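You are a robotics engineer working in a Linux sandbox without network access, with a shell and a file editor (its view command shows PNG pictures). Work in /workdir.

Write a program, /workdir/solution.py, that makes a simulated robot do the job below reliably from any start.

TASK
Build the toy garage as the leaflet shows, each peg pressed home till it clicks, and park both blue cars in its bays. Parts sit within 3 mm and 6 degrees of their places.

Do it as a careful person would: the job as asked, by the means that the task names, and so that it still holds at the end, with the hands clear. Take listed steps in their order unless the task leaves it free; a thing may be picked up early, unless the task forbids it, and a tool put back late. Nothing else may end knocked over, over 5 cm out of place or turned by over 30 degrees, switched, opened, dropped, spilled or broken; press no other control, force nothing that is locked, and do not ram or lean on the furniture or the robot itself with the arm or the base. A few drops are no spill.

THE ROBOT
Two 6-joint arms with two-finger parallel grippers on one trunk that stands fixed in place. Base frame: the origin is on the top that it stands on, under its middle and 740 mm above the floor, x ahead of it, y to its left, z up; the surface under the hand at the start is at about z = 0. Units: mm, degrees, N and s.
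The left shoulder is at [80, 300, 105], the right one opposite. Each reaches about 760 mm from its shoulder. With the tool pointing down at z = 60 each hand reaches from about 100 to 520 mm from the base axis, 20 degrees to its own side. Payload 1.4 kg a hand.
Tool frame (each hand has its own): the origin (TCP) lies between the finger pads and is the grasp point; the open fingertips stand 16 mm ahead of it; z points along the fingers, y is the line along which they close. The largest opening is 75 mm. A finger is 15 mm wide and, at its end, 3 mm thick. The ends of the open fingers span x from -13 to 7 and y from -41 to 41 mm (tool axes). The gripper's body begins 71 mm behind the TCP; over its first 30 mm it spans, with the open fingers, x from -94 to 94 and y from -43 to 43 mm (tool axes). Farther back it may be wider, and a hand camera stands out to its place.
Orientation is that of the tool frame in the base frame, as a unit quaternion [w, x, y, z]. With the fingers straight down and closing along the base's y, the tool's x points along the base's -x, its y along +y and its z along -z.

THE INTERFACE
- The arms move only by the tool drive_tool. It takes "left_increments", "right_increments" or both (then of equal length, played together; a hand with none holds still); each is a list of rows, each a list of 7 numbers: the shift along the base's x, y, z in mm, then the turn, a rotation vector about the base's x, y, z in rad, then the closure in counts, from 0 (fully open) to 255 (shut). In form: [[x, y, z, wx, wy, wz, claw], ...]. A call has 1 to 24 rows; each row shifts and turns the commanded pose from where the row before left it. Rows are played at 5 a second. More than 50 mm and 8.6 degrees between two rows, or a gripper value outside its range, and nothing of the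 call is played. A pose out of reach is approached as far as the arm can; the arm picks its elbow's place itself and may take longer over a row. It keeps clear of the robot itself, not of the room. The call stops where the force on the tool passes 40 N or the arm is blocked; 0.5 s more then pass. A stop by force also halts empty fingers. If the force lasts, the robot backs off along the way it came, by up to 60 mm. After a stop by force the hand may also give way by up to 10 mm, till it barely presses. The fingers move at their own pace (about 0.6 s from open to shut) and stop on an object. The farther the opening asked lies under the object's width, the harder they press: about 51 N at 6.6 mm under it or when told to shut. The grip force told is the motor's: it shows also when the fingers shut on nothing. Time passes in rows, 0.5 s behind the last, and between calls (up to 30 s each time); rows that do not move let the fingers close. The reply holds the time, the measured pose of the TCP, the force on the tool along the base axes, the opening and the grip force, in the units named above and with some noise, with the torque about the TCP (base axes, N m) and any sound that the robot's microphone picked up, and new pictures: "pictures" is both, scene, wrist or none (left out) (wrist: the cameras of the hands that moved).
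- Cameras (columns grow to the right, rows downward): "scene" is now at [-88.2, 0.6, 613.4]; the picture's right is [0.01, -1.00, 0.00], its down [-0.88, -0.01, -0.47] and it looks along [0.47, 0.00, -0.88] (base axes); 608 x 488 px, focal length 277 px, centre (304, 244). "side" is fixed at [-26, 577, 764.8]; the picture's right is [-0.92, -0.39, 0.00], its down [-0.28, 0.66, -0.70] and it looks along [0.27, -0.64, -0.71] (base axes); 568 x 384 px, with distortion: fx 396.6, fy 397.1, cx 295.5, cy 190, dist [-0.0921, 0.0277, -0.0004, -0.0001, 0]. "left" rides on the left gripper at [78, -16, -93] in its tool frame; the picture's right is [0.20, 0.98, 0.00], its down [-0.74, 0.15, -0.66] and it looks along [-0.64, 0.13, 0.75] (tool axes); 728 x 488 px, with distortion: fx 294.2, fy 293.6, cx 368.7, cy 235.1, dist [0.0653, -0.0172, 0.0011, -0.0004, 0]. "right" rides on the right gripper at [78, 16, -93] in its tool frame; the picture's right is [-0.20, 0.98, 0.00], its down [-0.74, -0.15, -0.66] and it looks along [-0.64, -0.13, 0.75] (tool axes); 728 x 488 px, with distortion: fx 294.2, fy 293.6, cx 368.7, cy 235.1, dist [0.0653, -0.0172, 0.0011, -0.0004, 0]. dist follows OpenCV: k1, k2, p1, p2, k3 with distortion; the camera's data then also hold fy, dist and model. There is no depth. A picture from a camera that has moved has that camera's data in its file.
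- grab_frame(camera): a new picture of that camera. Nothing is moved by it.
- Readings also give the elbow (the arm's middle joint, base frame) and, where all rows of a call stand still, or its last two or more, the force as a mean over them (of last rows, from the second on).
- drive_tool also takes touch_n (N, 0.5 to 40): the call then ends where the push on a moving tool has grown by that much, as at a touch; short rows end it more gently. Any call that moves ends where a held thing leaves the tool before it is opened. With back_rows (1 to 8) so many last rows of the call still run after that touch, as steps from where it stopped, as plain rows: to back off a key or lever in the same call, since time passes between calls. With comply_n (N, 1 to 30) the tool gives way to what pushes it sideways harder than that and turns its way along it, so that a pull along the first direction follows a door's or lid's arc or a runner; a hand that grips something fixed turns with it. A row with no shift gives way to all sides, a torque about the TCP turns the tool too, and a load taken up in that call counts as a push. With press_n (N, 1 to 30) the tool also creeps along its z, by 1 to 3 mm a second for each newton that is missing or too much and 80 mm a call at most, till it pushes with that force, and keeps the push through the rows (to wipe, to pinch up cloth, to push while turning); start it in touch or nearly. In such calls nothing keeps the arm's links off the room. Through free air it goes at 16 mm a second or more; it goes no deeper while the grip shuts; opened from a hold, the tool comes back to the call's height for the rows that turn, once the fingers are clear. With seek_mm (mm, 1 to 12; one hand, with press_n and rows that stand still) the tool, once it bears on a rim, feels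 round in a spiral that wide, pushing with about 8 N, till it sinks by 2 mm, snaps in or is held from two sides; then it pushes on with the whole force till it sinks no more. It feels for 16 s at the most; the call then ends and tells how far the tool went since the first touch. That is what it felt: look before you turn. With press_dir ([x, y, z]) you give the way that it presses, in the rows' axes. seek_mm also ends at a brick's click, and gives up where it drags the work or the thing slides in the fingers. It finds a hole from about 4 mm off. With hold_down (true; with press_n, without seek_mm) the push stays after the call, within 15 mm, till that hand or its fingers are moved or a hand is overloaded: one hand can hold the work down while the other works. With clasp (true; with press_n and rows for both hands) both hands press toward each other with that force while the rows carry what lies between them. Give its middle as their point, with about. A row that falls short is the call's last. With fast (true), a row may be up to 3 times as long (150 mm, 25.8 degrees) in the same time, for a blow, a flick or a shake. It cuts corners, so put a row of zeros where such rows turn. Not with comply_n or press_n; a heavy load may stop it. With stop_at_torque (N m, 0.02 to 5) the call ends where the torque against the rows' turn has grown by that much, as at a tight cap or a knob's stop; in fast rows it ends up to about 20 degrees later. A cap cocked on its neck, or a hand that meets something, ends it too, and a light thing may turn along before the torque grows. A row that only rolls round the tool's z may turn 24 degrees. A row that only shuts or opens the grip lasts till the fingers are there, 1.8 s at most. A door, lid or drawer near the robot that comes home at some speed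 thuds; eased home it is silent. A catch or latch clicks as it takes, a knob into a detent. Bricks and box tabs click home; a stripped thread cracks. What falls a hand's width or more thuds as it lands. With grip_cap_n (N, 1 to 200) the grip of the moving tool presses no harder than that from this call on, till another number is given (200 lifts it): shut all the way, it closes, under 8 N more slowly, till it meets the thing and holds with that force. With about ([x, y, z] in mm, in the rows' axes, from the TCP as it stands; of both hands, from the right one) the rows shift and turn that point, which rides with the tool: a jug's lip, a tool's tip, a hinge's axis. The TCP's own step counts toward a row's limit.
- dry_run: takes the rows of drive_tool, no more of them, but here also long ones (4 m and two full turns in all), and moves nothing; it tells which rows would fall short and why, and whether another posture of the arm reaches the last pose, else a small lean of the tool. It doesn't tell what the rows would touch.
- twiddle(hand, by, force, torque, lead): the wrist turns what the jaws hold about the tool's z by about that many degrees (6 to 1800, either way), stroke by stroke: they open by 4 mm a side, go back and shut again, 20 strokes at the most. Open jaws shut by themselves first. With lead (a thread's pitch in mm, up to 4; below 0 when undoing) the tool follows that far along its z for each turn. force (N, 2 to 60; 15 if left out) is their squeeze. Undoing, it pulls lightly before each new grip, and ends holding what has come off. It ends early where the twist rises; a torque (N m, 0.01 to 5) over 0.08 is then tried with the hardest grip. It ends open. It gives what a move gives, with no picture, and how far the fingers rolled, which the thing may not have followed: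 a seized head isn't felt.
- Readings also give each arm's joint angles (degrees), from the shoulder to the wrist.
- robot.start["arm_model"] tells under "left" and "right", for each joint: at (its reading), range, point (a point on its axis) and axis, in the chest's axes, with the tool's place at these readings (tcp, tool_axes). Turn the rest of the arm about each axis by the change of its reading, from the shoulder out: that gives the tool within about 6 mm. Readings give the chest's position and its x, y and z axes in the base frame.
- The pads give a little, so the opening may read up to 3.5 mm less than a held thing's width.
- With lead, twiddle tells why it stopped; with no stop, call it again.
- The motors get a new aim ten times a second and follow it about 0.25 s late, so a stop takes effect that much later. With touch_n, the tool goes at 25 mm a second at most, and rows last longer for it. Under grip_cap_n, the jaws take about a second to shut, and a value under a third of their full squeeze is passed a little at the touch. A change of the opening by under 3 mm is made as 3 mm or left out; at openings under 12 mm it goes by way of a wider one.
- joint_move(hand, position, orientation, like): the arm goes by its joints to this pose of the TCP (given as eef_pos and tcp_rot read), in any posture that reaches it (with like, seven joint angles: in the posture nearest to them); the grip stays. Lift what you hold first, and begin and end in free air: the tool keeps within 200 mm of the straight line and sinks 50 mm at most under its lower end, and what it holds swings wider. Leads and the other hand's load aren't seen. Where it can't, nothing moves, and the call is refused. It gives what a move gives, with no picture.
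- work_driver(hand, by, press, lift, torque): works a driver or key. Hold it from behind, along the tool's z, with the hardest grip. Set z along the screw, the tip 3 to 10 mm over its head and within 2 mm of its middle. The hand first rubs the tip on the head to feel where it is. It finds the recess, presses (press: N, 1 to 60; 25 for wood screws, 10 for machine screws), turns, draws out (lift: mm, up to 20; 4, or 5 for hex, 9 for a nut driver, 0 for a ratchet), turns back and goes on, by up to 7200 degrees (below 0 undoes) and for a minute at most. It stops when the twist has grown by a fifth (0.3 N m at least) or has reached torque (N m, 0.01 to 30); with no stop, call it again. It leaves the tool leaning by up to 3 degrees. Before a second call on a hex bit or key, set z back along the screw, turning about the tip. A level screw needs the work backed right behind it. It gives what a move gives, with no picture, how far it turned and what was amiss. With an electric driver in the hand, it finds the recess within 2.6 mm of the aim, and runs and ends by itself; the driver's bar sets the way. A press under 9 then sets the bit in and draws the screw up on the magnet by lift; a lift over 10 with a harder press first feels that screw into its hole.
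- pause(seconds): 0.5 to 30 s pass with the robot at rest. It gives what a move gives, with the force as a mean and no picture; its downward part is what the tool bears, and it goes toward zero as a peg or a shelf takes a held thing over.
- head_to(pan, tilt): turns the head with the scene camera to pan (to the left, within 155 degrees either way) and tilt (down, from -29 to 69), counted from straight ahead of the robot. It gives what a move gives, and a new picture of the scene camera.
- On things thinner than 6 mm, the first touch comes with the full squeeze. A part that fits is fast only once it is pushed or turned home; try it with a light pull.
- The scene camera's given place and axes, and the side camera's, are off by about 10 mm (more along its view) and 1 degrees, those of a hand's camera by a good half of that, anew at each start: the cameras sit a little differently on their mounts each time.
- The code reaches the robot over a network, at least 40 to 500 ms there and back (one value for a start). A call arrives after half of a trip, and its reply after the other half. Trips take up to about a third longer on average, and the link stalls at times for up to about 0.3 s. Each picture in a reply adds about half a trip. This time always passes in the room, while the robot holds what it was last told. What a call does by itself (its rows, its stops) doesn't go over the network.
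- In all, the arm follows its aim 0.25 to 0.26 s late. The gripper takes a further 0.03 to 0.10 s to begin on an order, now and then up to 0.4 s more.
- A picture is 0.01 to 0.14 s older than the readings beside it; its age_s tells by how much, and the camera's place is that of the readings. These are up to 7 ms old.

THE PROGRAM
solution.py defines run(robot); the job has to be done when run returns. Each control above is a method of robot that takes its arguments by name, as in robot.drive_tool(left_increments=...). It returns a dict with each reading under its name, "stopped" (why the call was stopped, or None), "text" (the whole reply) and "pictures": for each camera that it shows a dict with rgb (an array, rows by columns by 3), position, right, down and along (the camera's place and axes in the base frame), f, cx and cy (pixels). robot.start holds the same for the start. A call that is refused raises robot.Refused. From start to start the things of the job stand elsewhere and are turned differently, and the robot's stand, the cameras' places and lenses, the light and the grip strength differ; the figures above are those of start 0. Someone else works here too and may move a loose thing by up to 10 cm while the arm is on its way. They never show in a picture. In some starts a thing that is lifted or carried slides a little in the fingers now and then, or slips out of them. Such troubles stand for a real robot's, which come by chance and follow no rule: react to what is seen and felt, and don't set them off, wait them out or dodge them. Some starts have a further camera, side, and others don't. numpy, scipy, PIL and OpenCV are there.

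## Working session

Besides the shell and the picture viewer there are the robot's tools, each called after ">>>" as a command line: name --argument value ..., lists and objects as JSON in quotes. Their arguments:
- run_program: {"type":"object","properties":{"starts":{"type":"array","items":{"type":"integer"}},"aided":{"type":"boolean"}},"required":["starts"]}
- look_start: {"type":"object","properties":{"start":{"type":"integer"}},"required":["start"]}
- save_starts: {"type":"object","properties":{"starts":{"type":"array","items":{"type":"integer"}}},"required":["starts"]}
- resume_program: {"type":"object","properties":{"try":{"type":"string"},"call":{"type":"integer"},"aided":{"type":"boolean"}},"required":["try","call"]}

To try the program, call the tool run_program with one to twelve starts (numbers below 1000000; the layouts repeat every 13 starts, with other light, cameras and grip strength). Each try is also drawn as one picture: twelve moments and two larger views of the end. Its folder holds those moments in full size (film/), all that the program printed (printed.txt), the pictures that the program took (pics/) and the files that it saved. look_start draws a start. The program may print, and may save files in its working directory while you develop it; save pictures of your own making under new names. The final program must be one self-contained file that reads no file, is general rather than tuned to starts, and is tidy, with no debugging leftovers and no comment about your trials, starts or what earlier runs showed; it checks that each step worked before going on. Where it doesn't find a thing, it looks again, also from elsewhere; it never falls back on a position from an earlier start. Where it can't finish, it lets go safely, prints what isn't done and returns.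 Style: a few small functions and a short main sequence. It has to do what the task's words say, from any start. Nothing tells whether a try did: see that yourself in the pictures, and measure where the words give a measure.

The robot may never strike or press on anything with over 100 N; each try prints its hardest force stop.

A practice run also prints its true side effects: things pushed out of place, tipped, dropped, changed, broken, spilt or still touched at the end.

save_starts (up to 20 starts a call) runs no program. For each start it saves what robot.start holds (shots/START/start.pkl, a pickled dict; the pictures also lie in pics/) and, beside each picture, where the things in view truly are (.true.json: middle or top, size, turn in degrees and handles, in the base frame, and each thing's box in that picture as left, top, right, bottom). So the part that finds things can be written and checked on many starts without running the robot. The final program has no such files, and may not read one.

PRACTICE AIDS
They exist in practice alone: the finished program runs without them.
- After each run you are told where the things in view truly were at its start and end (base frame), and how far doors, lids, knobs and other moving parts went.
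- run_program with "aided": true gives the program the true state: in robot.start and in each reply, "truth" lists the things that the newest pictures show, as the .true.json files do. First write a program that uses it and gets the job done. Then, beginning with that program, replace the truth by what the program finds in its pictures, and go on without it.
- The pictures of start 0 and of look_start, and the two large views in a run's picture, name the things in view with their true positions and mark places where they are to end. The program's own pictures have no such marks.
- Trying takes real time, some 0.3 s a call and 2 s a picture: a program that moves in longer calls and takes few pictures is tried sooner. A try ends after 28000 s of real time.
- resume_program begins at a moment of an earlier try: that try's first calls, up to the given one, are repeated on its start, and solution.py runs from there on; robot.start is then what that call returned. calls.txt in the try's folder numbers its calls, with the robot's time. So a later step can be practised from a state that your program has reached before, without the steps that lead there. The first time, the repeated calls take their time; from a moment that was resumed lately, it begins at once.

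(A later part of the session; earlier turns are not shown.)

```bash
cd /workdir; cat src/d_view.py src/e_find.py
```

```text
# ---------------------------------------------------------------- pictures

# The outline of a finger as the hand's camera sees it: up its outer front edge, down its inner back edge.
FINGER = np.array([(6.7, 23.3, -50), (6.8, 17.3, -36), (6.75, 10.2, -19), (6.7, 7.6, -12.8), (6.5, 6.9, -8.4),
                   (6.5, 5.4, 0), (6.7, 2.75, 13.8), (6.2, 2.05, 15.5), (5.8, 0, 14.8), (-4.4, 0, 14.7),
                   (-16.7, 0, 1.25), (-24.8, 0.55, -7.8), (-40.9, 1.65, -25.7), (-55.3, 2.65, -41.6)])


def band(value, a, b, c, d):
    return np.clip(np.minimum((value - a) / (b - a), (d - value) / (d - c)), 0, 1)


def colour_maps(rgb):
    """How well each pixel goes with each of the kit's colours (0 to 255), whatever the light."""
    some = rgb[::4, ::4].reshape(-1, 3).astype(np.float32)
    pale = some[(some.min(1) > 0.7 * some.max(1)) & (some.max(1) > 120)]
    white = np.percentile(pale, 70, axis=0) if len(pale) > 300 else np.full(3, 200)
    smooth = cv2.GaussianBlur(rgb, (0, 0), 0.8).astype(np.float32) / white.astype(np.float32)
    hue, strength, value = cv2.split(cv2.cvtColor(smooth, cv2.COLOR_RGB2HSV))
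    hue = np.where(hue > 320, hue - 360, hue)
    lit = band(value, 0.12, 0.22, 8, 9)
    maps = [band(hue, -30, -15, 11, 18) * band(strength, 0.3, 0.5, 2, 3) * lit,
            band(hue, 11, 17, 44, 52) * band(np.maximum(strength, 1.35 * strength * value), 0.52, 0.62, 8, 9) * lit,
            band(hue, 33, 39, 62, 75) * band(strength, 0.42, 0.56, 2, 3) * lit,
            band(hue, 105, 122, 147, 158) * band(strength, 0.2, 0.35, 2, 3) * lit,
            band(hue, 185, 198, 235, 255) * band(strength, 0.28, 0.45, 2, 3) * lit,
            band(value, 0.5, 0.78, 8, 9) * band(strength, -2, -1, 0.22, 0.33),
            band(value, 0.25, 0.38, 0.68, 0.88) * band(strength, -2, -1, 0.22, 0.32),
            band(value, -2, -1, 0.35, 0.6) * band(strength * value, -2, -1, 0.12, 0.2), 0 * hue]
    return np.stack([(255 * m).astype(np.uint8) for m in maps])


class View:
    """A picture with the place it was taken from.

    slack: the twist by which the tool was off its reckoned pose; free: how far each pixel sees past the robot.
    """

    def __init__(self, picture, arm=None, balls=None):
        self.rgb, self.arm = picture['rgb'], arm
        self.focal = np.array([picture['f'], picture.get('fy', picture['f'])], np.float32)
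        self.middle = np.array([picture['cx'], picture['cy']], np.float32)
        self.distortion = np.array(picture.get('dist', np.zeros(5)), np.float32)
        self.colours = colour_maps(self.rgb)
        self.free = np.pad(np.full(np.subtract(self.rgb.shape[:2], 10), 2000, np.uint16), 5)
        if arm:
            self.q, self.gap, self.balls = arm.lagging, arm.gap, balls
            self.place()
            self.mask_robot()
        else:
            self.pose = shift(*picture['position'])
            self.pose[:3, :3] = np.c_[picture['right'], picture['down'], picture['along']]

    def place(self, slack=(0, 0, 0, 0, 0, 0)):
        self.slack, self.tool = slack, self.arm.frames(self.q)[-1] @ twist(slack)
        self.pose = self.tool @ self.arm.camera

    def pixel(self, points):
        """Where points given in the camera's axes show."""
        depth = np.maximum(points[..., Z], 1)
        x, y = points[..., X] / depth, points[..., Y] / depth
        k1, k2, p1, p2, _ = self.distortion
        r = np.minimum(x * x + y * y, 3)
        gain = 1 + r * (k1 + r * k2) + 2 * (p1 * y + p2 * x)
        return np.stack([x * gain + p2 * r, y * gain + p1 * r], -1) * self.focal + self.middle

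    def index(self, points):
        """Row and column for points in the camera's axes; what is out of view lands on the border."""
        pixels = self.pixel(points) + 0.5
        return (np.clip(pixels[..., 1], 0, self.free.shape[0] - 1).astype(np.int32),
                np.clip(pixels[..., 0], 0, self.free.shape[1] - 1).astype(np.int32))

    def shows(self, points):
        points = apply(inv(self.pose), points)
        return self.free[self.index(points)] > abs(points[..., Z])

    def covers(self, points):
        """Whether points on the table are shown from steeply enough to tell what is there."""
        return self.shows(points) & (norm(points - self.pose[:3, 3]) < 1.75 * self.pose[Z, 3])

    def blank(self, points, value=0):
        """Marks the convex outline of points on the hand in the map of the free area."""
        pixels = self.pixel(apply(inv(self.arm.camera), points))
        outline = cv2.convexHull(np.clip(pixels, -3000, 3000).round().astype(np.int32))
        cv2.fillConvexPoly(self.free, outline, value)
        cv2.polylines(self.free, [outline], True, value, 5)

    def mask_robot(self):
        camera, middles = self.arm.camera, apply(inv(self.pose), self.balls[:, :3])
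        self.free[:] = 2000
        for k in np.argsort(-middles[:, Z]):
            if middles[k, Z] > max(self.balls[k, 3] + 10, 0.5 * norm(middles[k])):
                cv2.circle(self.free, np.int32(self.pixel(middles[k])), int(
                    (self.balls[k, 3] + 2.5) * self.focal[0] * norm(middles[k]) / middles[k, Z] ** 2), int(middles[k, Z]), -1)
        root = np.array([(6.7, 3, -70), (6.7, 25, -70), (-65, 3, -55)])
        for side in (self.arm.side, -self.arm.side):
            for points in (FINGER[3:12], np.r_[FINGER[:4], FINGER[11:], [(6.7, 0.5, -8)], root]):
                self.blank((points + [0, self.gap / 2, 0]) * [1, side, 1], 1)
            rows, columns = np.nonzero(self.free == 1)
            rays = (np.c_[columns, rows] - self.middle) / self.focal
            rays = np.c_[rays / (1 + self.distortion[0] * norm(rays)[:, None] ** 2), np.ones(len(rays))] @ camera[:3, :3].T
            to_front = (camera[X, 3] - 8) / np.maximum(-rays[:, X], 0.2)
            to_pad = (self.gap / 2 + 1.5 - side * camera[Y, 3]) / np.maximum(side * rays[:, Y], 0.01)
            self.free[rows, columns] = np.clip(np.maximum(to_front, to_pad * (side * camera[Y, 3] < self.gap / 2 - 3)), 2, 160)
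        self.blank(block(100, 190, -75, -58, -42))
        cv2.rectangle(self.free, (0, 0), np.subtract(self.free.shape[::-1], 1), 0, 9)

    def sees(self, part):
        """The part's pose in the camera's axes."""
        return inv(self.arm.camera) @ part.place if self.arm and part.carrier is self.arm else inv(self.pose) @ part.pose

    def profiles(self, image, pixels, normals, steps):
        spots = (pixels[:, None] + normals[:, None] * steps[:, None]).astype(np.float32)
        return cv2.remap(image, spots[..., 0], spots[..., 1], cv2.INTER_LINEAR).astype(np.float32)

    def edges(self, pixels, normals, colours, reach):
        """How far along its normal the edge lies for each sample, and how clear it is (0 to 1)."""
        steps, sideways = np.arange(-reach - 1.5, reach + 1.6, 0.5), normals @ [[0, -1], [1, 0]]
        shades = sum(self.profiles(self.rgb, pixels + k * sideways, normals, steps) for k in (-1, 0, 1)) / 3
        slope = norm(shades[:, 3:] - shades[:, :-3])
        fading = np.zeros_like(slope)
        for colour in np.unique(colours):
            own = self.profiles(self.colours[colour], pixels[colours == colour], normals[colours == colour], steps)
            fading[colours == colour] = (own[:, :-3] - own[:, 3:]) / 255
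        steps, before, here, after = steps[1:-4] + 0.75, slope[:, :-2], slope[:, 1:-1], slope[:, 2:]
        merit = np.sqrt(here) * np.clip(1 + 4 * fading[:, 1:-1], 0, 2) * np.exp(-(steps / reach) ** 2)
        merit *= (here > before) & (here >= after) & (here > 7)
        best = np.arange(len(pixels)), merit.argmax(1)
        fine = 0.25 * (before - after)[best] / np.minimum((before - 2 * here + after)[best], -1e-3)
        return steps[best[1]] + np.clip(fine, -0.5, 0.5), np.minimum(1, here[best] / 45) * (merit[best] > 0)


def visible_edges(view, part, others=()):
    """The part's edge samples that the view shows: points and directions in the camera's axes, pointing so
    that the part lies on their left; their colours; and how far to trust them (1 on a plain outline)."""
    shape, pose = part.shape, view.sees(part)
    eye = inv(pose)[:3, 3]
    sight = unit(eye - shape.points)
    facing1, facing2 = (shape.face1 * sight).sum(1), (shape.face2 * sight).sum(1)
    fold, outline = (shape.face1 * shape.face2).sum(1), facing1 * facing2 < 0
    across = unit(np.cross(shape.along, sight))
    flip = np.sign((across * shape.outward).sum(1))[:, None]
    bulge = np.where(outline[:, None], across * flip, shape.outward)
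    points = apply(pose, shape.points + shape.bevel[:, None] * (bulge - (shape.face1 + shape.face2) / (1 + fold[:, None])))
    crease = (np.minimum(facing1, facing2) > 0.15) & (fold < 0.8) & ~shape.painted
    k = np.flatnonzero((outline | crease) & ~shape.seam & (view.free[view.index(points)] > abs(points[:, Z])))
    k = k[~shape.solids.hides(shape.points[k], eye)]
    for other in others:
        local = inv(view.sees(other))
        ray = unit(apply(pose, shape.centre))
        near = norm(np.cross(apply(view.sees(other), other.shape.centre), ray)) < other.shape.radius + shape.radius
        if other is not part and near and len(k):
            k = k[~other.shape.solids.hides(apply(local, points[k]), local[:3, 3])]
    grazing = (np.maximum(facing1, facing2) < 0.22) & (fold < 0.8)
    trust = np.where(outline, np.where(grazing, 0.1, 1), 0.4)
    return points[k], (shape.along * flip)[k] @ pose[:3, :3].T, np.where(outline, shape.colour, GREY)[k], trust[k]


class Sighting:
    """The edges found in one view near where a part's edges are expected."""

    def __init__(self, view, part, others, reach):
        self.view, self.part, self.count = view, part, 0
        points, along, colours, trust = visible_edges(view, part, others)
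        if len(points) >= 8:
            pixels = view.pixel(points)
            self.normals = unit(view.pixel(points + 0.1 * along) - pixels) @ [[0, 1], [-1, 0]]
            offsets, clear = view.edges(pixels, self.normals, colours, reach)
            self.points, self.found = apply(inv(view.sees(part)), points), pixels + self.normals * offsets[:, None]
            self.weights = clear * trust * min(1, 60 / len(points)) / 0.3 ** 2
            self.count, self.hits = (trust == 1).sum(), ((trust == 1) & (clear > 0) & (abs(offsets) < 1)).sum()

    def equations(self, tolerance):
        """Misses in pixels, their weights, and their change with a motion of the part about the world's origin."""
        view = self.view
        points = apply(view.sees(self.part), self.points)
        misses = ((view.pixel(points) - self.found) * self.normals).sum(1)
        slopes = np.stack([((view.pixel(points + 0.01 * e) - self.found) * self.normals).sum(1) - misses
                           for e in np.eye(3)], 1) / 0.01 @ view.pose[:3, :3].T
        weights = self.weights / (1 + (misses / tolerance) ** 2) ** 1.5
        return misses, weights, np.c_[slopes, np.cross(apply(view.pose, points), slopes)]


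SLACK = np.array([0.6, 0.6, 0.6, 0.15, 0.15, 0.15])
ARM_ERRORS = np.array([12, 12, 12, 1, 1, 0.01, 1.5, 1.5, 2, 4, 3, 4, 0.2, 0.2, 0.3, 0.15, 0.15, 0.15])


def adjust(views, doubts, others=(), reaches=(4, 2.5, 2), arms=(), slack=SLACK):
    """Fits parts, the views' slack and the errors of the given arms to the edges in the views.

    doubts gives each part's spread as a twist about its middle, in its carrier's axes.
    Returns for each part the share of its outline that was found, and the number of samples looked for.
    """
    blocks = {**{view: slack for view in views}, **doubts, **{arm: ARM_ERRORS for arm in arms}}
    ends = np.cumsum([len(spread) for spread in blocks.values()])
    slot = {thing: np.arange(end - len(blocks[thing]), end) for thing, end in zip(blocks, ends)}
    prior = np.concatenate(list(blocks.values())).astype(float) ** -2
    state = np.concatenate([v.slack for v in views] + [np.zeros(6 * len(doubts))] + [arm.errors for arm in arms])
    first = {part: part.place for part in doubts}
    pivot = {part: shift(*apply(first[part], part.shape.centre)) for part in doubts}

    def motions(view, part):
        links = {}
        for moved in (thing for thing in (part, part.carrier) if thing in doubts):
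            frame = view.tool if moved.carrier is view.arm else moved.pose @ inv(moved.place)
            links[moved] = adjoint(frame @ pivot[moved] @ shift(*state[slot[moved]][:3]))
        if part.carrier is not view.arm:
            links[view] = -adjoint(view.tool)
            if view.arm in arms:
                joints = [adjoint(f)[:, 3 + axis] for f, axis in zip(view.arm.frames(view.q), JOINT_AXES)]
                links[view.arm] = np.c_[-adjoint(view.arm.foot), -np.array(joints).T, links[view]]
        return np.concatenate([slot[thing] for thing in links]), np.hstack(list(links.values()))

    for reach in reaches:
        sightings = [s for s in (Sighting(v, p, others, reach) for v in views for p in doubts) if s.count]
        for tolerance in (reach / 2, reach / 3, max(reach / 5, 0.5)):
            matrix, pull = np.diag(prior), prior * state
            for sighting in sightings:
                misses, weights, slopes = sighting.equations(tolerance)
                k, links = motions(sighting.view, sighting.part)
                matrix[np.ix_(k, k)] += links.T @ (slopes.T * weights @ slopes) @ links
                pull[k] += links.T @ (slopes.T * weights @ misses)
            state = state - np.linalg.solve(matrix, pull)
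            for arm in arms:
                arm.errors = state[slot[arm]]
            for view in views:
                view.place(state[slot[view]])
            for part in doubts:
                part.place = pivot[part] @ twist(state[slot[part]]) @ inv(pivot[part]) @ first[part]
    tally = {part: np.sum([(s.hits, s.count) for s in sightings if s.part is part] + [(0, 0)], 0) for part in doubts}
    return {part: (hits / max(count, 1), count) for part, (hits, count) in tally.items()}


def find_camera(arm, views):
    """Finds how the camera sits on its mount, from the outline of the open fingers."""
    along = np.concatenate([k + (np.arange(n) + 0.5) / n for k, n in enumerate([8, 8, 3, 3, 4, 5, 3, 3, 2, 4, 4, 6, 5])])
    sides = np.repeat(BOTH, len(along))[:, None]
    points, ahead = ((np.tile(np.stack([np.interp(t, range(len(FINGER)), c) for c in FINGER.T], 1), (2, 1))
                      + [0, views[0].gap / 2, 0]) * np.c_[sides ** 2, sides, sides ** 2] for t in (along, along + 0.01))
    lens, nominal, spread = views[0], arm.mount, np.array([8, 8, 8, 0.5, 0.5, 0.5])

    def project(six, what=points):
        return lens.pixel(apply(inv(nominal @ twist(six)), what))

    normals = unit(project(np.zeros(6), ahead) - project(np.zeros(6))) @ [[0, 1], [-1, 0]] * sides
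    tries = np.mgrid[-14:15:2, -14:15:2, -24:25:3, :1, :1, :1].reshape(6, -1).T
    shade = np.clip(np.mean([view.rgb.max(2) for view in views], 0), 70, 130).astype(np.float32)
    spots = project(tries).astype(np.float32)
    outside, inside = (cv2.remap(shade, spots + np.float32(k * normals), None, cv2.INTER_LINEAR) for k in (4, -4))
    six = tries[(outside - inside).mean(1).argmax()].astype(float)
    for reach in (8, 6, 4, 3, 2, 2):
        pixels = project(six)
        offsets, clear = np.hstack([view.edges(pixels, normals, np.full(len(pixels), DARK), reach) for view in views])
        slopes = np.tile(np.stack([((project(six + 0.01 * e) - pixels) * normals).sum(1) / 0.01 for e in np.eye(6)], 1),
                         (len(views), 1))
        change = np.zeros(6)
        for tolerance in (reach / 2, reach / 3, reach / 5):
            weighted = slopes.T * clear / (1 + ((slopes @ change - offsets) / tolerance) ** 2) ** 1.5
            change = np.linalg.solve(weighted @ slopes + np.diag(spread ** -2.0), weighted @ offsets - six / spread ** 2)
        six += change
    if ((abs(offsets) < 1) & (clear > 0)).mean() < 0.5:
        raise Trouble(f'the {arm.name} camera does not show its fingers')
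    arm.mount = nominal @ twist(six)
    for view in views:
        view.place()
        view.mask_robot()


# ---------------------------------------------------------------- finding parts

def overlap(view, shape, poses, count, margin):
    """For poses in the camera's axes: how well the outline borders on its colours, and how much of it is in view."""
    rot, place = poses[:, :3, :3], poses[:, None, :3, 3]
    middle = apply(poses, shape.centre)
    sight = -(middle[:, None] @ rot)[:, 0]
    k = shape.outlines[(sight @ SIGHTS.T).argmax(1), :count]
    across = np.cross(shape.along[k], unit(sight)[:, None])
    across /= np.copysign(np.maximum(norm(across), 0.2), (across * shape.outward[k]).sum(-1))[..., None]
    points, across = (v @ np.swapaxes(rot, 1, 2) for v in (shape.points[k], across))
    margin = np.maximum(margin, 1.6 * middle[:, Z:] / view.focal[0])
    inner = view.index(points + place - across * np.minimum(margin, shape.depth[k])[..., None])
    outer = view.index(points + place + across * margin[..., None])
    fit = view.colours[(shape.colour[k], *inner)] / 255 * (1 - view.colours[(shape.colour[k], *outer)] / 400)
    weight = (view.free[inner] > middle[:, Z:]) * (200 / np.maximum(norm(middle), 200)[:, None]) ** 2 / count
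    return np.array([(fit * weight).sum(1), weight.sum(1)])


def match(views, shape, poses, count, margin):
    """How well the shape fits the views in each of these poses (0 to 1)."""
    sums, keys = np.zeros((2, len(poses))), apply(poses, shape.key)
    for view in views:
        k = np.flatnonzero(view.covers(keys) if count < 50 else np.ones(len(poses)))
        for some in np.array_split(k, len(k) * count // 60000 + 1) if len(k) else ():
            sums[:, some] += overlap(view, shape, inv(view.pose) @ poses[some], count, margin)
    return sums[0] / (sums[1] + 0.02)


def facing(views, part, most=4):
    """The views that show the part best."""
    points = apply(part.pose, part.shape.points[:40])
    merits = [view.shows(points).mean() / norm(view.pose[:3, 3] - part.centre) ** 2 for view in views]
    return [views[k] for k in np.argsort(merits)[::-1][:most] if merits[k] > 0.1 * max(merits)]


def climb(score, spread, margins, count=120):
    """The twist of about that spread with the best score(twists as poses, margin), by ever narrower sampling."""
    rng, mean, scatter = np.random.default_rng(0), np.zeros(6), np.diag(np.square(spread))
    for margin in margins:
        tries = rng.multivariate_normal(mean, scatter, count)
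        tries[0] = mean
        best = tries[np.argsort(-score(twist(tries), margin))[:count // 8]]
        mean, scatter = best.mean(0), 0.25 * scatter + 0.75 * np.cov(best.T)
    return mean


def align(view, parts, spread):
    """Corrects a view's pose roughly, by the parts that it shows. Returns how well they fit then."""
    pivot = shift(*np.mean([part.centre for part in parts], 0))

    def score(moves, margin):
        fit, seen = sum(overlap(view, p.shape, inv(pivot @ moves @ inv(pivot) @ view.pose) @ p.pose, 160 // len(parts),
                                margin) * p.shape.radius for p in parts)
        return fit / (seen + 3)

    move = twist(climb(score, spread, np.geomspace(max(spread[X], 2), 1.5, 14), 320))
    fit = score(move[None], 1.5)[0]
    slack = inv(view.arm.frames(view.q)[-1]) @ pivot @ move @ inv(pivot) @ view.tool
    view.place(np.r_[slack[:3, 3], rotvec(slack)])
    return fit


def snap(views, part, spread, margin):
    """Moves a part roughly onto its colours in the views."""
    pivot = shift(*apply(part.place, part.shape.centre))
    frame, local = part.pose @ inv(part.place) @ pivot, inv(pivot) @ part.place
    move = climb(lambda moves, width: match(views, part.shape, frame @ moves @ local, 80, width),
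                 spread, np.geomspace(margin, 1.2, 7), 56)
    part.place = pivot @ twist(move) @ local


def candidates(views, shape, low, high, floor, taken=(), most=6):
    """The likeliest parts of a kind that rest at that height, between two corners (x, y), with their scores."""
    step = max(2.5, shape.radius / 14)
    cells = np.mgrid[low[X]:high[X]:step, low[Y]:high[Y]:step, floor:floor + 1].reshape(3, -1).T
    poses = []
    for rest in shape.rests:
        keys, tinted, seen = cells + apply(rest, shape.key), 0, 0.1
        for view in views:
            shown = view.covers(keys)
            tinted, seen = tinted + view.colours[shape.tint][view.index(apply(inv(view.pose), keys))] / 255 * shown, seen + shown
        k = np.flatnonzero(tinted / seen > 0.5)
        for part in taken:
            k = k[part.shape.solids.distance(apply(inv(part.pose), keys[k])) > 2]
        k = k[np.argsort(-(tinted / (seen + 1))[k])[:2500]]
        upright = abs(rest[Z, Z]) > 0.999
        yaws = np.arange(0, 360 / (len(shape.turns) if upright else 1), np.clip(350 / shape.radius, 4, 12))
        poses.append((shift(*cells[k].T)[:, None] @ turn(Z, yaws) @ rest).reshape(-1, 4, 4))
    poses, found = np.concatenate(poses), []
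    for count, kept in ((10, 3000), (40, 500)):
        poses = poses[np.argsort(-match(views, shape, poses, count, step))[:kept]] if len(poses) else poses
    while len(poses) and len(found) < most:
        part = Part(shape, poses[0])
        near = facing(views, part)
        snap(near, part, [step, step, step * 0.7, 0, 0, 5], step)
        found.append((match(near, shape, part.pose[None], 160, 1.2)[0], part))
        poses = poses[distance_between(shape, poses[0], poses) > 3 * step + 2]
    return sorted(found, key=lambda pair: -pair[0])


def right_way_round(views, part):
    """Turns a plate that looks nearly alike both ways so that its pegs and paint lie where the views show them."""
    def agreement(pose):
        total, spots = 0, apply(pose, part.shape.middles)
        for view in views:
            shades = view.colours[(slice(None), *view.index(apply(inv(view.pose), spots)))] / 255
            shades[GREY] = 1 - shades[part.shape.tint]
            total += ((shades[part.shape.tints, range(len(spots))] - 0.5) * view.shows(spots) * part.shape.stakes).sum()
        return total

    part.place = max(part.place, part.place @ turn(Z, 180), key=agreement)


def distance_between(shape, pose, others):
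    """How far a corner of the part moves at most from the pose to the others, as far as one can tell."""
    return np.min([norm(apply(others, shape.box) - apply(pose @ same, shape.box)).max(-1) for same in shape.turns], 0)
```

```bash
cd /workdir; cat src/f_room.py src/g_plan.py src/h_survey.py
```

```text
# ---------------------------------------------------------------- room to move

def finger_balls():
    """Balls (x, y, z, radius) that fill one finger of the shut hand."""
    balls = []
    for z, back, thickness, count in ((14, -4.5, 2.6, 3), (9, -9.5, 3.7, 4), (3, -15, 4.9, 5), (-4, -21, 6.2, 5),
                                      (-12, -29, 7.7, 5), (-22, -38, 11, 5), (-34, -48, 15, 4), (-48, -58, 21, 4)):
        for share in np.linspace(0, 1, count):
            r = thickness / 2 * (1 - 0.4 * share)
            balls.append((6.6 - r + share * (back + 2 * r - 6.6), r + max(0, -0.06 * z), z, r))
    return np.array(balls)


FINGER_BALLS = finger_balls()
PALM_BALLS = np.array([*[(x, y, -76, 17) for x in (-80, -55, -30, -7) for y in (-36, -12, 12, 36)],
                       *[(-44, 0, z, 32) for z in range(-205, -100, 25)], (-80, 0, -105, 24),
                       (79, 15, -93, 21), (79, -15, -93, 21), (5, 0, -118, 14), (30, 0, -110, 16), (55, 0, -102, 18)])
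LINK_BALLS = {3: [(66, 0, 62, 44), (74, 0, 0, 36), (0, 0, 0, 42)],
              2: [(0, 0, 0, 55), *[(x, 0, 60, 38) for x in (50, 100, 150, 200)]],
              1: [(0, 0, z, 42) for z in (70, 120, 170, 220)]}
PARKED = np.array([0, -35, 100, 55, 0, 0])


def hand_balls(gap):
    finger = FINGER_BALLS + np.multiply.outer(gap, [0, 0.5, 0, 0])[..., None, :]
    palm = np.broadcast_to(PALM_BALLS, np.shape(gap) + PALM_BALLS.shape)
    return np.concatenate([finger, finger * [1, -1, 1, 1], palm], -2)


def body_balls(arm, q, hand):
    """Middles and radii of the balls that fill the hand and the arm in these postures."""
    frames = arm.frames(q)
    groups = [(frames[-1], hand)] + [(frames[k], np.array(balls)) for k, balls in LINK_BALLS.items()]
    return (np.concatenate([apply(frame, balls[..., :3]) for frame, balls in groups], -2),
            np.concatenate([balls[..., 3].reshape(-1, balls.shape[-2])[0] for _, balls in groups]))


def apart(middles, radii, other_middles, other_radii):
    """How far each ball is from the nearest of the others."""
    a, b = middles.astype(np.float32), other_middles.astype(np.float32)
    squares = (a * a).sum(-1)[..., None] - 2 * a @ b.T + (b * b).sum(-1)
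    return (np.sqrt(np.maximum(squares, 0)) - other_radii.astype(np.float32)).min(-1) - radii


class Bench:
    """The two arms, the parts and what stands around them."""

    def __init__(self, robot):
        self.robot, self.parts, self.base, self.rng, self.mishaps = robot, [], None, np.random.default_rng(0), 0
        self.arms = [Arm(robot, 'left', 1), Arm(robot, 'right', -1)]

    def other(self, arm):
        return self.arms[arm is self.arms[0]]

    def fence(self, back):
        """Keeps the arms off the head's stand, the leaflet behind the kit, the walls and the things beside the trays."""
        self.room = Solids([lathe([(60, -50), (60, 70)]), block(170, 64, -50, 700, -53),
                            prism([(back, 0), (back + 165, 255), (900, 255), (900, -50), (back, -50)], 520, self.middle),
                            block(200, 3000, -50, 900, back + 340), block(3000, 200, -50, 900, 0, self.middle - 770),
                            block(900, 1000, -50, 85, 630, self.middle + 935)])
        for arm in self.arms:
            choices = PARKED + np.outer([50, 35, 20, 0], [arm.side, 0, 0, 0, 0, 0])
            middles, radii = body_balls(arm, choices, hand_balls(75))
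            arm.parked = choices[np.minimum((self.room.distance(middles) - radii).min(1), 50).argmax()]

    def clearance(self, arm, q, hand, floor=4, ignore=None, other=None):
        """How far the arm with these hand balls stays from everything, in each posture; 50 at most."""
        middles, radii = body_balls(arm, q, hand)
        rim = np.full(len(radii), 10.0)
        rim[:70] = np.tile(np.interp(FINGER_BALLS[:, Z], [-34, -4, 9], [10, 0, -3]), 2)
        rim[len(hand_balls(0)):hand.shape[-2]], rim[-4:] = 0, -60
        room = np.minimum(middles[..., Z] - radii - rim - np.asarray(floor)[..., None], 50)
        room = np.minimum(room, self.room.distance(middles) - radii)
        column = apply(arm.foot, [(0, 0, 40), (0, 0, 110)])
        room[..., :-4] = np.minimum(room, apart(middles, radii, column, np.array([55, 55])))[..., :-4]
        mate = self.other(arm)
        beside, sizes = body_balls(mate, mate.parked if other is None else other, hand_balls(mate.gap))
        near = np.minimum.reduce([norm(middles - beside[k]) for k in (0, 86, -8, -3)]) < radii + 190
        room[near] = np.minimum(room[near], apart(middles[near], 0, beside, sizes) - np.broadcast_to(radii, near.shape)[near])
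        for part in self.parts:
            if part is not ignore and part.carrier is not arm:
                near = ((middles - part.centre) ** 2).sum(-1) < (part.shape.radius + radii + 35) ** 2
                distance = part.shape.solids.distance(apply(inv(part.pose), middles[near]))
                room[near] = np.minimum(room[near], distance - np.broadcast_to(radii, near.shape)[near])
        return room.min(-1)

    def laden(self, arm):
        """The hand's balls as it is now, with what it holds."""
        points = apply(arm.load.place, np.r_[arm.load.shape.points[:70], arm.load.shape.box]) if arm.load else np.zeros((0, 3))
        return np.r_[hand_balls(arm.gap), np.c_[points, np.ones(len(points))]]

    def route(self, arm, goal, floor=4):
        """Two postures by way of which the arm gets to the goal with room to spare."""
        rng, hand, ends = self.rng, self.laden(arm), np.array([arm.lagging, goal])
        other = self.other(arm).lagging
        first, last = self.clearance(arm, ends, hand, floor, other=other)
        shares = np.r_[np.arange(0, 1, 1 / 7), np.arange(1, 2, 1 / 20), np.linspace(2, 3, 8)]
        blend = np.maximum(1 - abs(shares[:, None] - np.arange(4)), 0)
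        vias = ends - np.mgrid[0:37:12, 0:37:12].reshape(2, -1).T[..., None] * [0, 1, 0, 0, 0, 0]
        for spread in (1, 1, 0.7, 0.7, 0.5, 0.5, 0.3, 0.3, 0):
            vias = np.clip(vias, np.minimum(JOINT_LOW, ends), np.maximum(JOINT_HIGH, ends))
            ways = blend @ np.insert(vias, [0, 2], ends, axis=1)
            gone = np.cumsum(norm(np.diff(arm.frames(ways)[-1][..., :3, 3], axis=1, prepend=np.tile(
                arm.pose[:3, 3], (len(ways), 1, 1)))), axis=1)
            left = gone[:, -1:] - gone
            height = np.maximum(floor, np.minimum(75, 0.4 * np.minimum(gone, left) - 15))
            wanted = np.minimum(30, np.minimum(first + 0.25 * gone, last + 0.25 * left)) - 3
            lack = np.maximum(wanted - self.clearance(arm, ways, hand, height, other=other), 0)
            best = (gone[:, -1] + abs(np.diff(ways, axis=1)).sum((1, 2)) + 40 * lack.max(1) + 5 * lack.sum(1)).argmin()
            if lack[best].max() < 3 or not spread:
                break
            vias = vias[best] + np.r_[np.zeros((1, 2, 6)), rng.normal(size=(24, 2, 6)) * spread * [12, 12, 15, 20, 20, 30]
                                      * (rng.random((24, 2, 6)) < 0.5)]
        if self.clearance(arm, ways[best], hand, floor, other=other).min() < min(first, last, 12) - 3:
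            raise Trouble(f'no free way for the {arm.name} arm')
        return vias[best]

    def travel(self, arm, goal, floor=4):
        if abs(goal - arm.lagging).max() > 2.5:
            arm.drift = EYE
            arm.follow([*self.route(arm, goal, floor), goal], 36)

    def park(self, arm):
        self.travel(arm, arm.parked)

    def view(self, arm, picture):
        balls = [np.column_stack(body_balls(a, a.lagging, hand_balls(a.gap)))[-7 if a is arm else 0:] for a in self.arms]
        columns = [(60, 300 * side, z, 45) for side in BOTH for z in (20, 70, 120)] + [(0, 0, 20, 58), (-10, 0, 90, 40)]
        return View(picture, arm, np.concatenate([*balls, columns]))

    def look(self, arm):
        arm.drive(pictures='wrist')
        return self.view(arm, arm.picture)

    def outlooks(self, arm, target, floor):
        """Postures from which the hand's camera sees the target, with a cost for each."""
        azimuth, slant, roll, distance = self.rng.uniform([0, 0, 0, 190], [360, 48, 360, 360], (1500, 4)).T
        cameras = shift(*target) @ turn(Z, azimuth) @ turn(Y, 180 + slant) @ turn(Z, roll) @ shift(0, 0, -distance)
        q = arm.solve(cameras @ turn(X, -20) @ inv(arm.camera))
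        k = np.flatnonzero(slack_of(q) > 6)
        k = k[self.clearance(arm, q[k], self.laden(arm), floor) > 35] if len(k) else k
        return q[k], (distance[k] / 220) ** 2 + (slant[k] / 45) ** 2


# ---------------------------------------------------------------- choosing grasps

PLAY = 13  # by how much the fingers are wider than the part on their way in and out
BACK_OFF = shift(0, 0, -np.array([0, 20, 40, 60]))
HAND_OVER_COST = 5


class Grasps:
    """The ways to hold one kind of part: the tool's pose in the part's frame, the width and a cost."""

    def __init__(self, shape):
        found = []
        for point, closing, width, cost in shape.grips:
            across = unit(np.cross(closing, (0, 0, -1) if abs(closing[Z]) < 0.5 else (0, 1, 0)))
            frame = shift(*point)
            frame[:3, :3] = np.c_[across, closing, np.cross(across, closing)]
            around = (frame @ turn(Y, np.arange(0, 360, 15))[:, None] @ turn(Z, [0, 180])).reshape(-1, 4, 4)
            for depth, extra in shape.depths:
                poses = around @ shift(0, 0, -depth)
                shut, wide = hand_balls(width + 1), hand_balls(min(width + PLAY, 75))
                fits = (shape.solids.distance(apply(poses, shut[:, :3])) - shut[:, 3]).min(1) > -0.2
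                room = (shape.solids.distance(apply(poses[:, None] @ BACK_OFF, wide[:, :3])) - wide[:, 3]).min((1, 2))
                found += [(poses[k], width, cost + extra + max(4 - room[k], 0) / 3) for k in np.flatnonzero(fits & (room > 0.8))]
        self.poses, self.widths, self.costs = map(np.array, zip(*found))
        self.gaps, self.known_pairs = np.minimum(self.widths + PLAY, 75), None

    def meeting(self, pose, gap, among=slice(None)):
        """The cost of a hand-over between a hand at that pose and one with each of the grasps."""
        own, others = hand_balls(gap), inv(pose) @ self.poses[among]
        k = np.flatnonzero(others[:, Z, Z] < 0.5)
        balls = hand_balls(self.gaps[among][k])
        room = np.zeros(len(others))
        room[k] = apart(apply(others[k], balls[..., :3]), balls[..., 3], own[:, :3], own[:, 3]).min(1, initial=50)
        return np.where(room > 2.5, HAND_OVER_COST + (np.maximum(9 - room, 0) / 4) ** 2, np.inf)

    def pairs(self):
        if self.known_pairs is None:
            self.known_pairs = np.full((len(self.poses),) * 2, np.inf)
            for k, (pose, gap) in enumerate(zip(self.poses, self.gaps)):
                self.known_pairs[k, k:] = self.known_pairs[k:, k] = self.meeting(pose, gap, slice(k, None))
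        return self.known_pairs


def cramped(q):
    """The cost of being near the joints' limits somewhere on each way."""
    slack = slack_of(q).min(-1)
    return np.where(slack > 1, (np.maximum(12 - slack, 0) / 7) ** 2, np.inf)


def stop_costs(bench, arm, part, tools, gaps, floor):
    """The cost of coming to each of the tool poses with open fingers and of lifting from there."""
    q = arm.solve(np.concatenate([tools[:, None] @ BACK_OFF, raised(tools, 35)[:, None]], 1))
    costs = cramped(q) + (1 + tools[:, Z, Z]) * 2
    k = np.flatnonzero(np.isfinite(costs))
    if len(k):
        room = bench.clearance(arm, q[k], hand_balls(gaps[k])[:, None], floor, part).min(1)
        costs[k] += np.where(room > 1.5, (np.maximum(8 - room, 0) / 4) ** 2, np.inf)
    return costs, q[:, 0]


def seat_costs(bench, arm, part, seat, grasps, gaps):
    """The cost of pressing the part home with each grasp, for each of its turns that look alike."""
    poses = seat @ part.shape.turns[:, None]
    tools = (poses @ grasps).reshape(-1, 4, 4)
    costs, q = stop_costs(bench, arm, part, tools, np.tile(gaps, len(poses)), 4)
    if part.shape.socket is not None:
        socket = apply(seat, part.shape.socket)
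        lead = strain(arm.frames(q), socket, -25 * UPRIGHT)
        costs += cramped((q + lead)[:, None] * 0.95) + np.nan_to_num((norm(lead) / 14) ** 2)
        costs += (norm(apply(tools, (0, 0, 6))[:, :2] - socket[:2]) / 12) ** 2
    return costs.reshape(len(poses), -1)


def costs_to_go(bench, part, seat, hand_overs):
    """For each arm and grasp, the least cost of getting the part into the seat with up to so many hand-overs."""
    grasps = GRASPS[part.shape]
    costs = np.array([seat_costs(bench, arm, part, seat, grasps.poses, grasps.gaps).min(0) + 1.5 * grasps.costs
                      for arm in bench.arms])
    for _ in range(hand_overs):
        costs = np.minimum(costs, (grasps.pairs() + costs[::-1, None]).min(2) + grasps.costs)
    return costs


def choose_pick(bench, parts, seat):
    """The best of the parts to take for the seat, the arm for it and the grasp's number."""
    grasps = GRASPS[parts[0].shape]
    picks = np.array([[stop_costs(bench, arm, part, part.pose @ grasps.poses, grasps.gaps, part.lowest)[0]
                       for arm in bench.arms] for part in parts])
    picks += bench.rng.random(picks.shape) * bench.mishaps
    for hand_overs in (0, 3):
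        costs = picks + costs_to_go(bench, parts[0], seat, hand_overs)
        if costs.min() < HAND_OVER_COST + 2 or hand_overs and np.isfinite(costs.min()):
            part, arm, number = np.unravel_index(costs.argmin(), costs.shape)
            return parts[part], bench.arms[arm], number
    raise Trouble(f'no way to take a {parts[0].shape.name} to its place')


def choose_hand_over(bench, part, costs):
    """Of the other hand's grasps with these costs: the best that both arms can meet at, with the giver's posture."""
    giver, taker, grasps = part.carrier, bench.other(part.carrier), GRASPS[part.shape]
    places = shift(*bench.rng.uniform([190, -130, 130], [400, 130, 290], (4000, 3)).T)
    places[:, :3, :3] = Rotation.random(len(places), bench.rng).as_matrix()
    places = places @ shift(*-part.shape.centre)
    giving = giver.solve((places @ inv(part.place))[:, None] @ BACK_OFF[[0, 3]])
    effort = cramped(giving) + np.nan_to_num(abs(giving[:, 0] - giver.lagging).sum(1)) / 300 + places[:, Z, 3] / 150
    places, giving, effort = (values[np.isfinite(effort)] for values in (places, giving, effort))
    best = (np.inf, None, None)
    for number in np.argsort(costs)[:12]:
        if costs[number] + effort.min(initial=np.inf) < best[0]:
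            taking = taker.solve((places @ grasps.poses[number])[:, None] @ BACK_OFF[[0, 3]])
            total = costs[number] + effort + cramped(taking)
            for k in np.argsort(total)[:15]:
                if total[k] < best[0] and all(
                        bench.clearance(arm, q[k], hand, 60, part).min() > 20 for arm, q, hand in
                        ((giver, giving, bench.laden(giver)), (taker, taking, hand_balls(grasps.gaps[number])))):
                    middles, radii = body_balls(giver, giving[k, 0], hand_balls(giver.gap))
                    others, sizes = body_balls(taker, taking[k, 0], hand_balls(grasps.gaps[number]))
                    if min(apart(middles[-12:], radii[-12:], others, sizes).min(),
                           apart(others[-12:], sizes[-12:], middles, radii).min()) > 25:
                        best = (total[k], number, giving[k, 0])
    return best


GRASPS = {shape: Grasps(shape) for shape in (PUMP, PILLAR, DECK, RAMP, SIGN, LAMP, CAR, RAIL)}


# ---------------------------------------------------------------- looking round

def find_base(bench):
    """Finds the base roughly with the head's camera, turning the head if need be."""
    reply = bench.robot.start
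    for pan in (0, 35, -35, None):
        view = View(reply['pictures']['scene'])
        found = candidates([view], BASE, (60, -480), (560, 480), 0)
        if found and found[0][0] > 0.6:
            base = found[0][1]
            right_way_round([view], base)
            base.place = raised(base.place, -base.place[Z, 3])
            return base
        if pan is not None:
            reply = bench.robot.head_to(pan=pan, tilt=62)
    raise Trouble('the base is not to be seen')


def look_at(bench, arm, targets, earlier=(), floor=90):
    """Takes a picture of each target that the arm can look at, each from a posture unlike the earlier ones."""
    views = []
    for target in targets:
        postures, costs = bench.outlooks(arm, target, floor)
        if len(postures):
            known = np.array([arm.parked] + [view.q for view in [*earlier, *views] if view.arm is arm])
            change = postures[:, None] - known
            novelty = np.hypot(norm(change / [90, 60, 60, 60, 35, 130]), change[..., 1:4].sum(-1) / 25).min(1)
            effort = abs(postures - arm.lagging).sum(1) / 600
            bench.travel(arm, postures[(costs + effort - 2 * np.minimum(novelty, 1.3)).argmin()], floor)
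            views.append(bench.look(arm))
    return views


def tour(bench):
    """Pictures of the base and of the table to both sides of it."""
    views, middle = [], bench.middle
    for arm in bench.arms:
        on_base = apply(bench.base.pose, [(-70, 0, 14), (0, 40, 14), (70, 0, 14), (0, -40, 14)])
        beside = [(x, middle + y * arm.side, 30) for x, y in ((250, 220), (220, 370), (420, 360), (430, 240))]
        across = [(x, middle - 250 * arm.side, 20) for x in (410, 260) if arm.side * middle > 100]
        bench.travel(bench.other(arm), bench.other(arm).parked, 90)
        views += look_at(bench, arm, [*across[::-1], *on_base, *beside])
    return views


KIT = {BASE: 1, DECK: 1, RAMP: 1, PILLAR: 4, CAR: 2, SIGN: 1, RAIL: 2, PUMP: 2, LAMP: 2}
LOOSE = np.array([5, 5, 2.5, 1.5, 1.5, 5])
FLAT = np.array([15, 15, 0.01, 0.01, 0.01, 2])


def missing(bench):
    counts = {shape: count - sum(part.shape is shape for part in bench.parts) for shape, count in KIT.items()}
    return {shape: count for shape, count in counts.items() if count > 0}


def clash(part, other):
    """Whether the two would be in each other."""
    inner = part.shape.points - part.shape.outward * part.shape.depth[:, None]
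    return (other.shape.solids.distance(apply(inv(other.pose) @ part.pose, inner)) < 0.5).mean() > 0.1


def floors_at(bench, shape, low, high):
    """The heights at which a part of that kind may rest between two corners."""
    plates = [part for part in bench.parts if part.shape in (BASE, DECK) and shape not in (BASE, DECK)
              and (abs(part.centre[:2] - (low + high) / 2) < (high - low) / 2 + 100).all()]
    return [2, *[14] * (shape is DECK), *[apply(part.pose, part.shape.key)[Z] + 1.5 for part in plates]]


def spot(bench, views, shape, low, high, floors, witnesses=2, least=0.66):
    """Adds to the bench those missing parts of a kind that enough views bear out. Returns the doubtful ones."""
    options, doubtful = [], []
    for floor in floors:
        options += candidates(views, shape, low, high, floor, bench.parts, 3 * missing(bench)[shape] + 3)
    for score, part in sorted(options, key=lambda pair: -pair[0]):
        if shape in missing(bench) and score > 0.3 and not any(clash(part, other) for other in bench.parts):
            near = [copy.copy(view) for view in facing(views, part)]
            if shape in (BASE, DECK):
                right_way_round(near, part)
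            share, _ = adjust(near, {part: LOOSE}, bench.parts, slack=2 * SLACK)[part]
            sightings = [Sighting(view, part, bench.parts, 2) for view in near]
            clear = sum(s.count > 30 and s.hits > least * s.count for s in sightings)
            part.quality = (score, share, clear)  #dbg
            if clear >= witnesses and share > least:
                bench.parts.append(part)
            elif clear and score > 0.4:
                doubtful.append(part)
    return [part for part in doubtful if shape in missing(bench)]


def calibrate(bench, views):
    """Finds the arms' errors, first from the base alone, then also from the parts to both sides of it."""
    base = bench.base
    for arm in bench.arms:
        find_camera(arm, [view for view in views if view.arm is arm])
    whole = [view for view in views if view.shows(apply(base.pose, BASE.points)).mean() > 0.55
             and norm(view.pose[:3, 3] - base.centre) < 420]
    whole = [view for view in whole if align(view, [base], [15, 15, 15, 2, 2, 3]) > 0.55]
    if any(sum(view.arm is arm for view in whole) < 2 for arm in bench.arms):
        raise Trouble("the hands' cameras do not show the base")
    adjust(whole, {base: FLAT}, (), (8, 5, 3, 2), bench.arms)
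    for view in views:
        view.place(view.slack)
    for shape, floor in ((DECK, 14), (PILLAR, 2), (CAR, 2), (RAIL, 2)):
        spot(bench, views, shape, base.centre[:2] - 480, base.centre[:2] + 480, [floor], 1, 0.55)
    refine(bench, views, (8, 6, 4, 3, 2))
    bench.parts = [base]


def refine(bench, views, reaches):
    adjust(views, {part: FLAT if part is bench.base else LOOSE for part in bench.parts}, bench.parts, reaches, bench.arms)


def search(bench, views, near, doubtful=()):
    """Looks round, starting near that point, till the whole kit is known."""
    middle = bench.middle
    cells = np.mgrid[-20:500:40, middle - 460:middle + 461:40, 15:16].reshape(3, -1).T
    looks, visited = sum(view.covers(cells) for view in views) + np.zeros(len(cells)), [np.full(3, 9e3)]
    for _ in range(30):
        if missing(bench):
            hints = [part.centre for part in doubtful if (norm(np.array(visited) - part.centre) < 25).sum() < 2]
            target = hints[0] if hints else cells[(norm(cells - near) + 250 * looks).argmin()]
            visited.append(target)
            looks += norm(cells - target) < 50
            seen = look_anywhere(bench, target, views)
            dbg('  search', target, len(seen), {s.name: n for s, n in missing(bench).items()}, len(doubtful))  #dbg
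            if seen:
                views += seen
                looks += seen[0].covers(cells)
                low, high = target[:2] - 170, target[:2] + 170
                doubtful = [part for part in doubtful if part.shape in missing(bench) and norm(part.centre - target) > 100]
                for shape in missing(bench):
                    doubtful += spot(bench, views, shape, low, high, floors_at(bench, shape, low, high))
                del views[:-24]


def look_anywhere(bench, target, earlier):
    """A picture of the target by the nearer arm that can look at it."""
    for arm in sorted(bench.arms, key=lambda arm: abs(norm(arm.foot[:2, 3] - target[:2]) - 220)):
        if len(bench.outlooks(arm, target, 90)[0]) > 3:
            bench.park(bench.other(arm))
            return look_at(bench, arm, [target], earlier[-2:])
    return []


def survey(bench):
    """Finds the base, the arms' errors and all the parts."""
    bench.base = find_base(bench)
    bench.parts, bench.middle = [bench.base], bench.base.centre[Y]
    bench.fence(440)
    views = tour(bench)
    calibrate(bench, views)
    low, high, doubtful = np.array([-60, bench.middle - 520]), np.array([520, bench.middle + 480]), []
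    for shape in missing(bench):
        doubtful += spot(bench, views, shape, low, high, [14 if shape is DECK else 2])
    refine(bench, views, (3, 2))
    search(bench, views, np.median([part.centre for part in bench.parts], 0), doubtful)
    refine(bench, views, (3, 2))
    bench.fence(max(440, *[part.centre[X] + 20 for part in bench.parts]))
```

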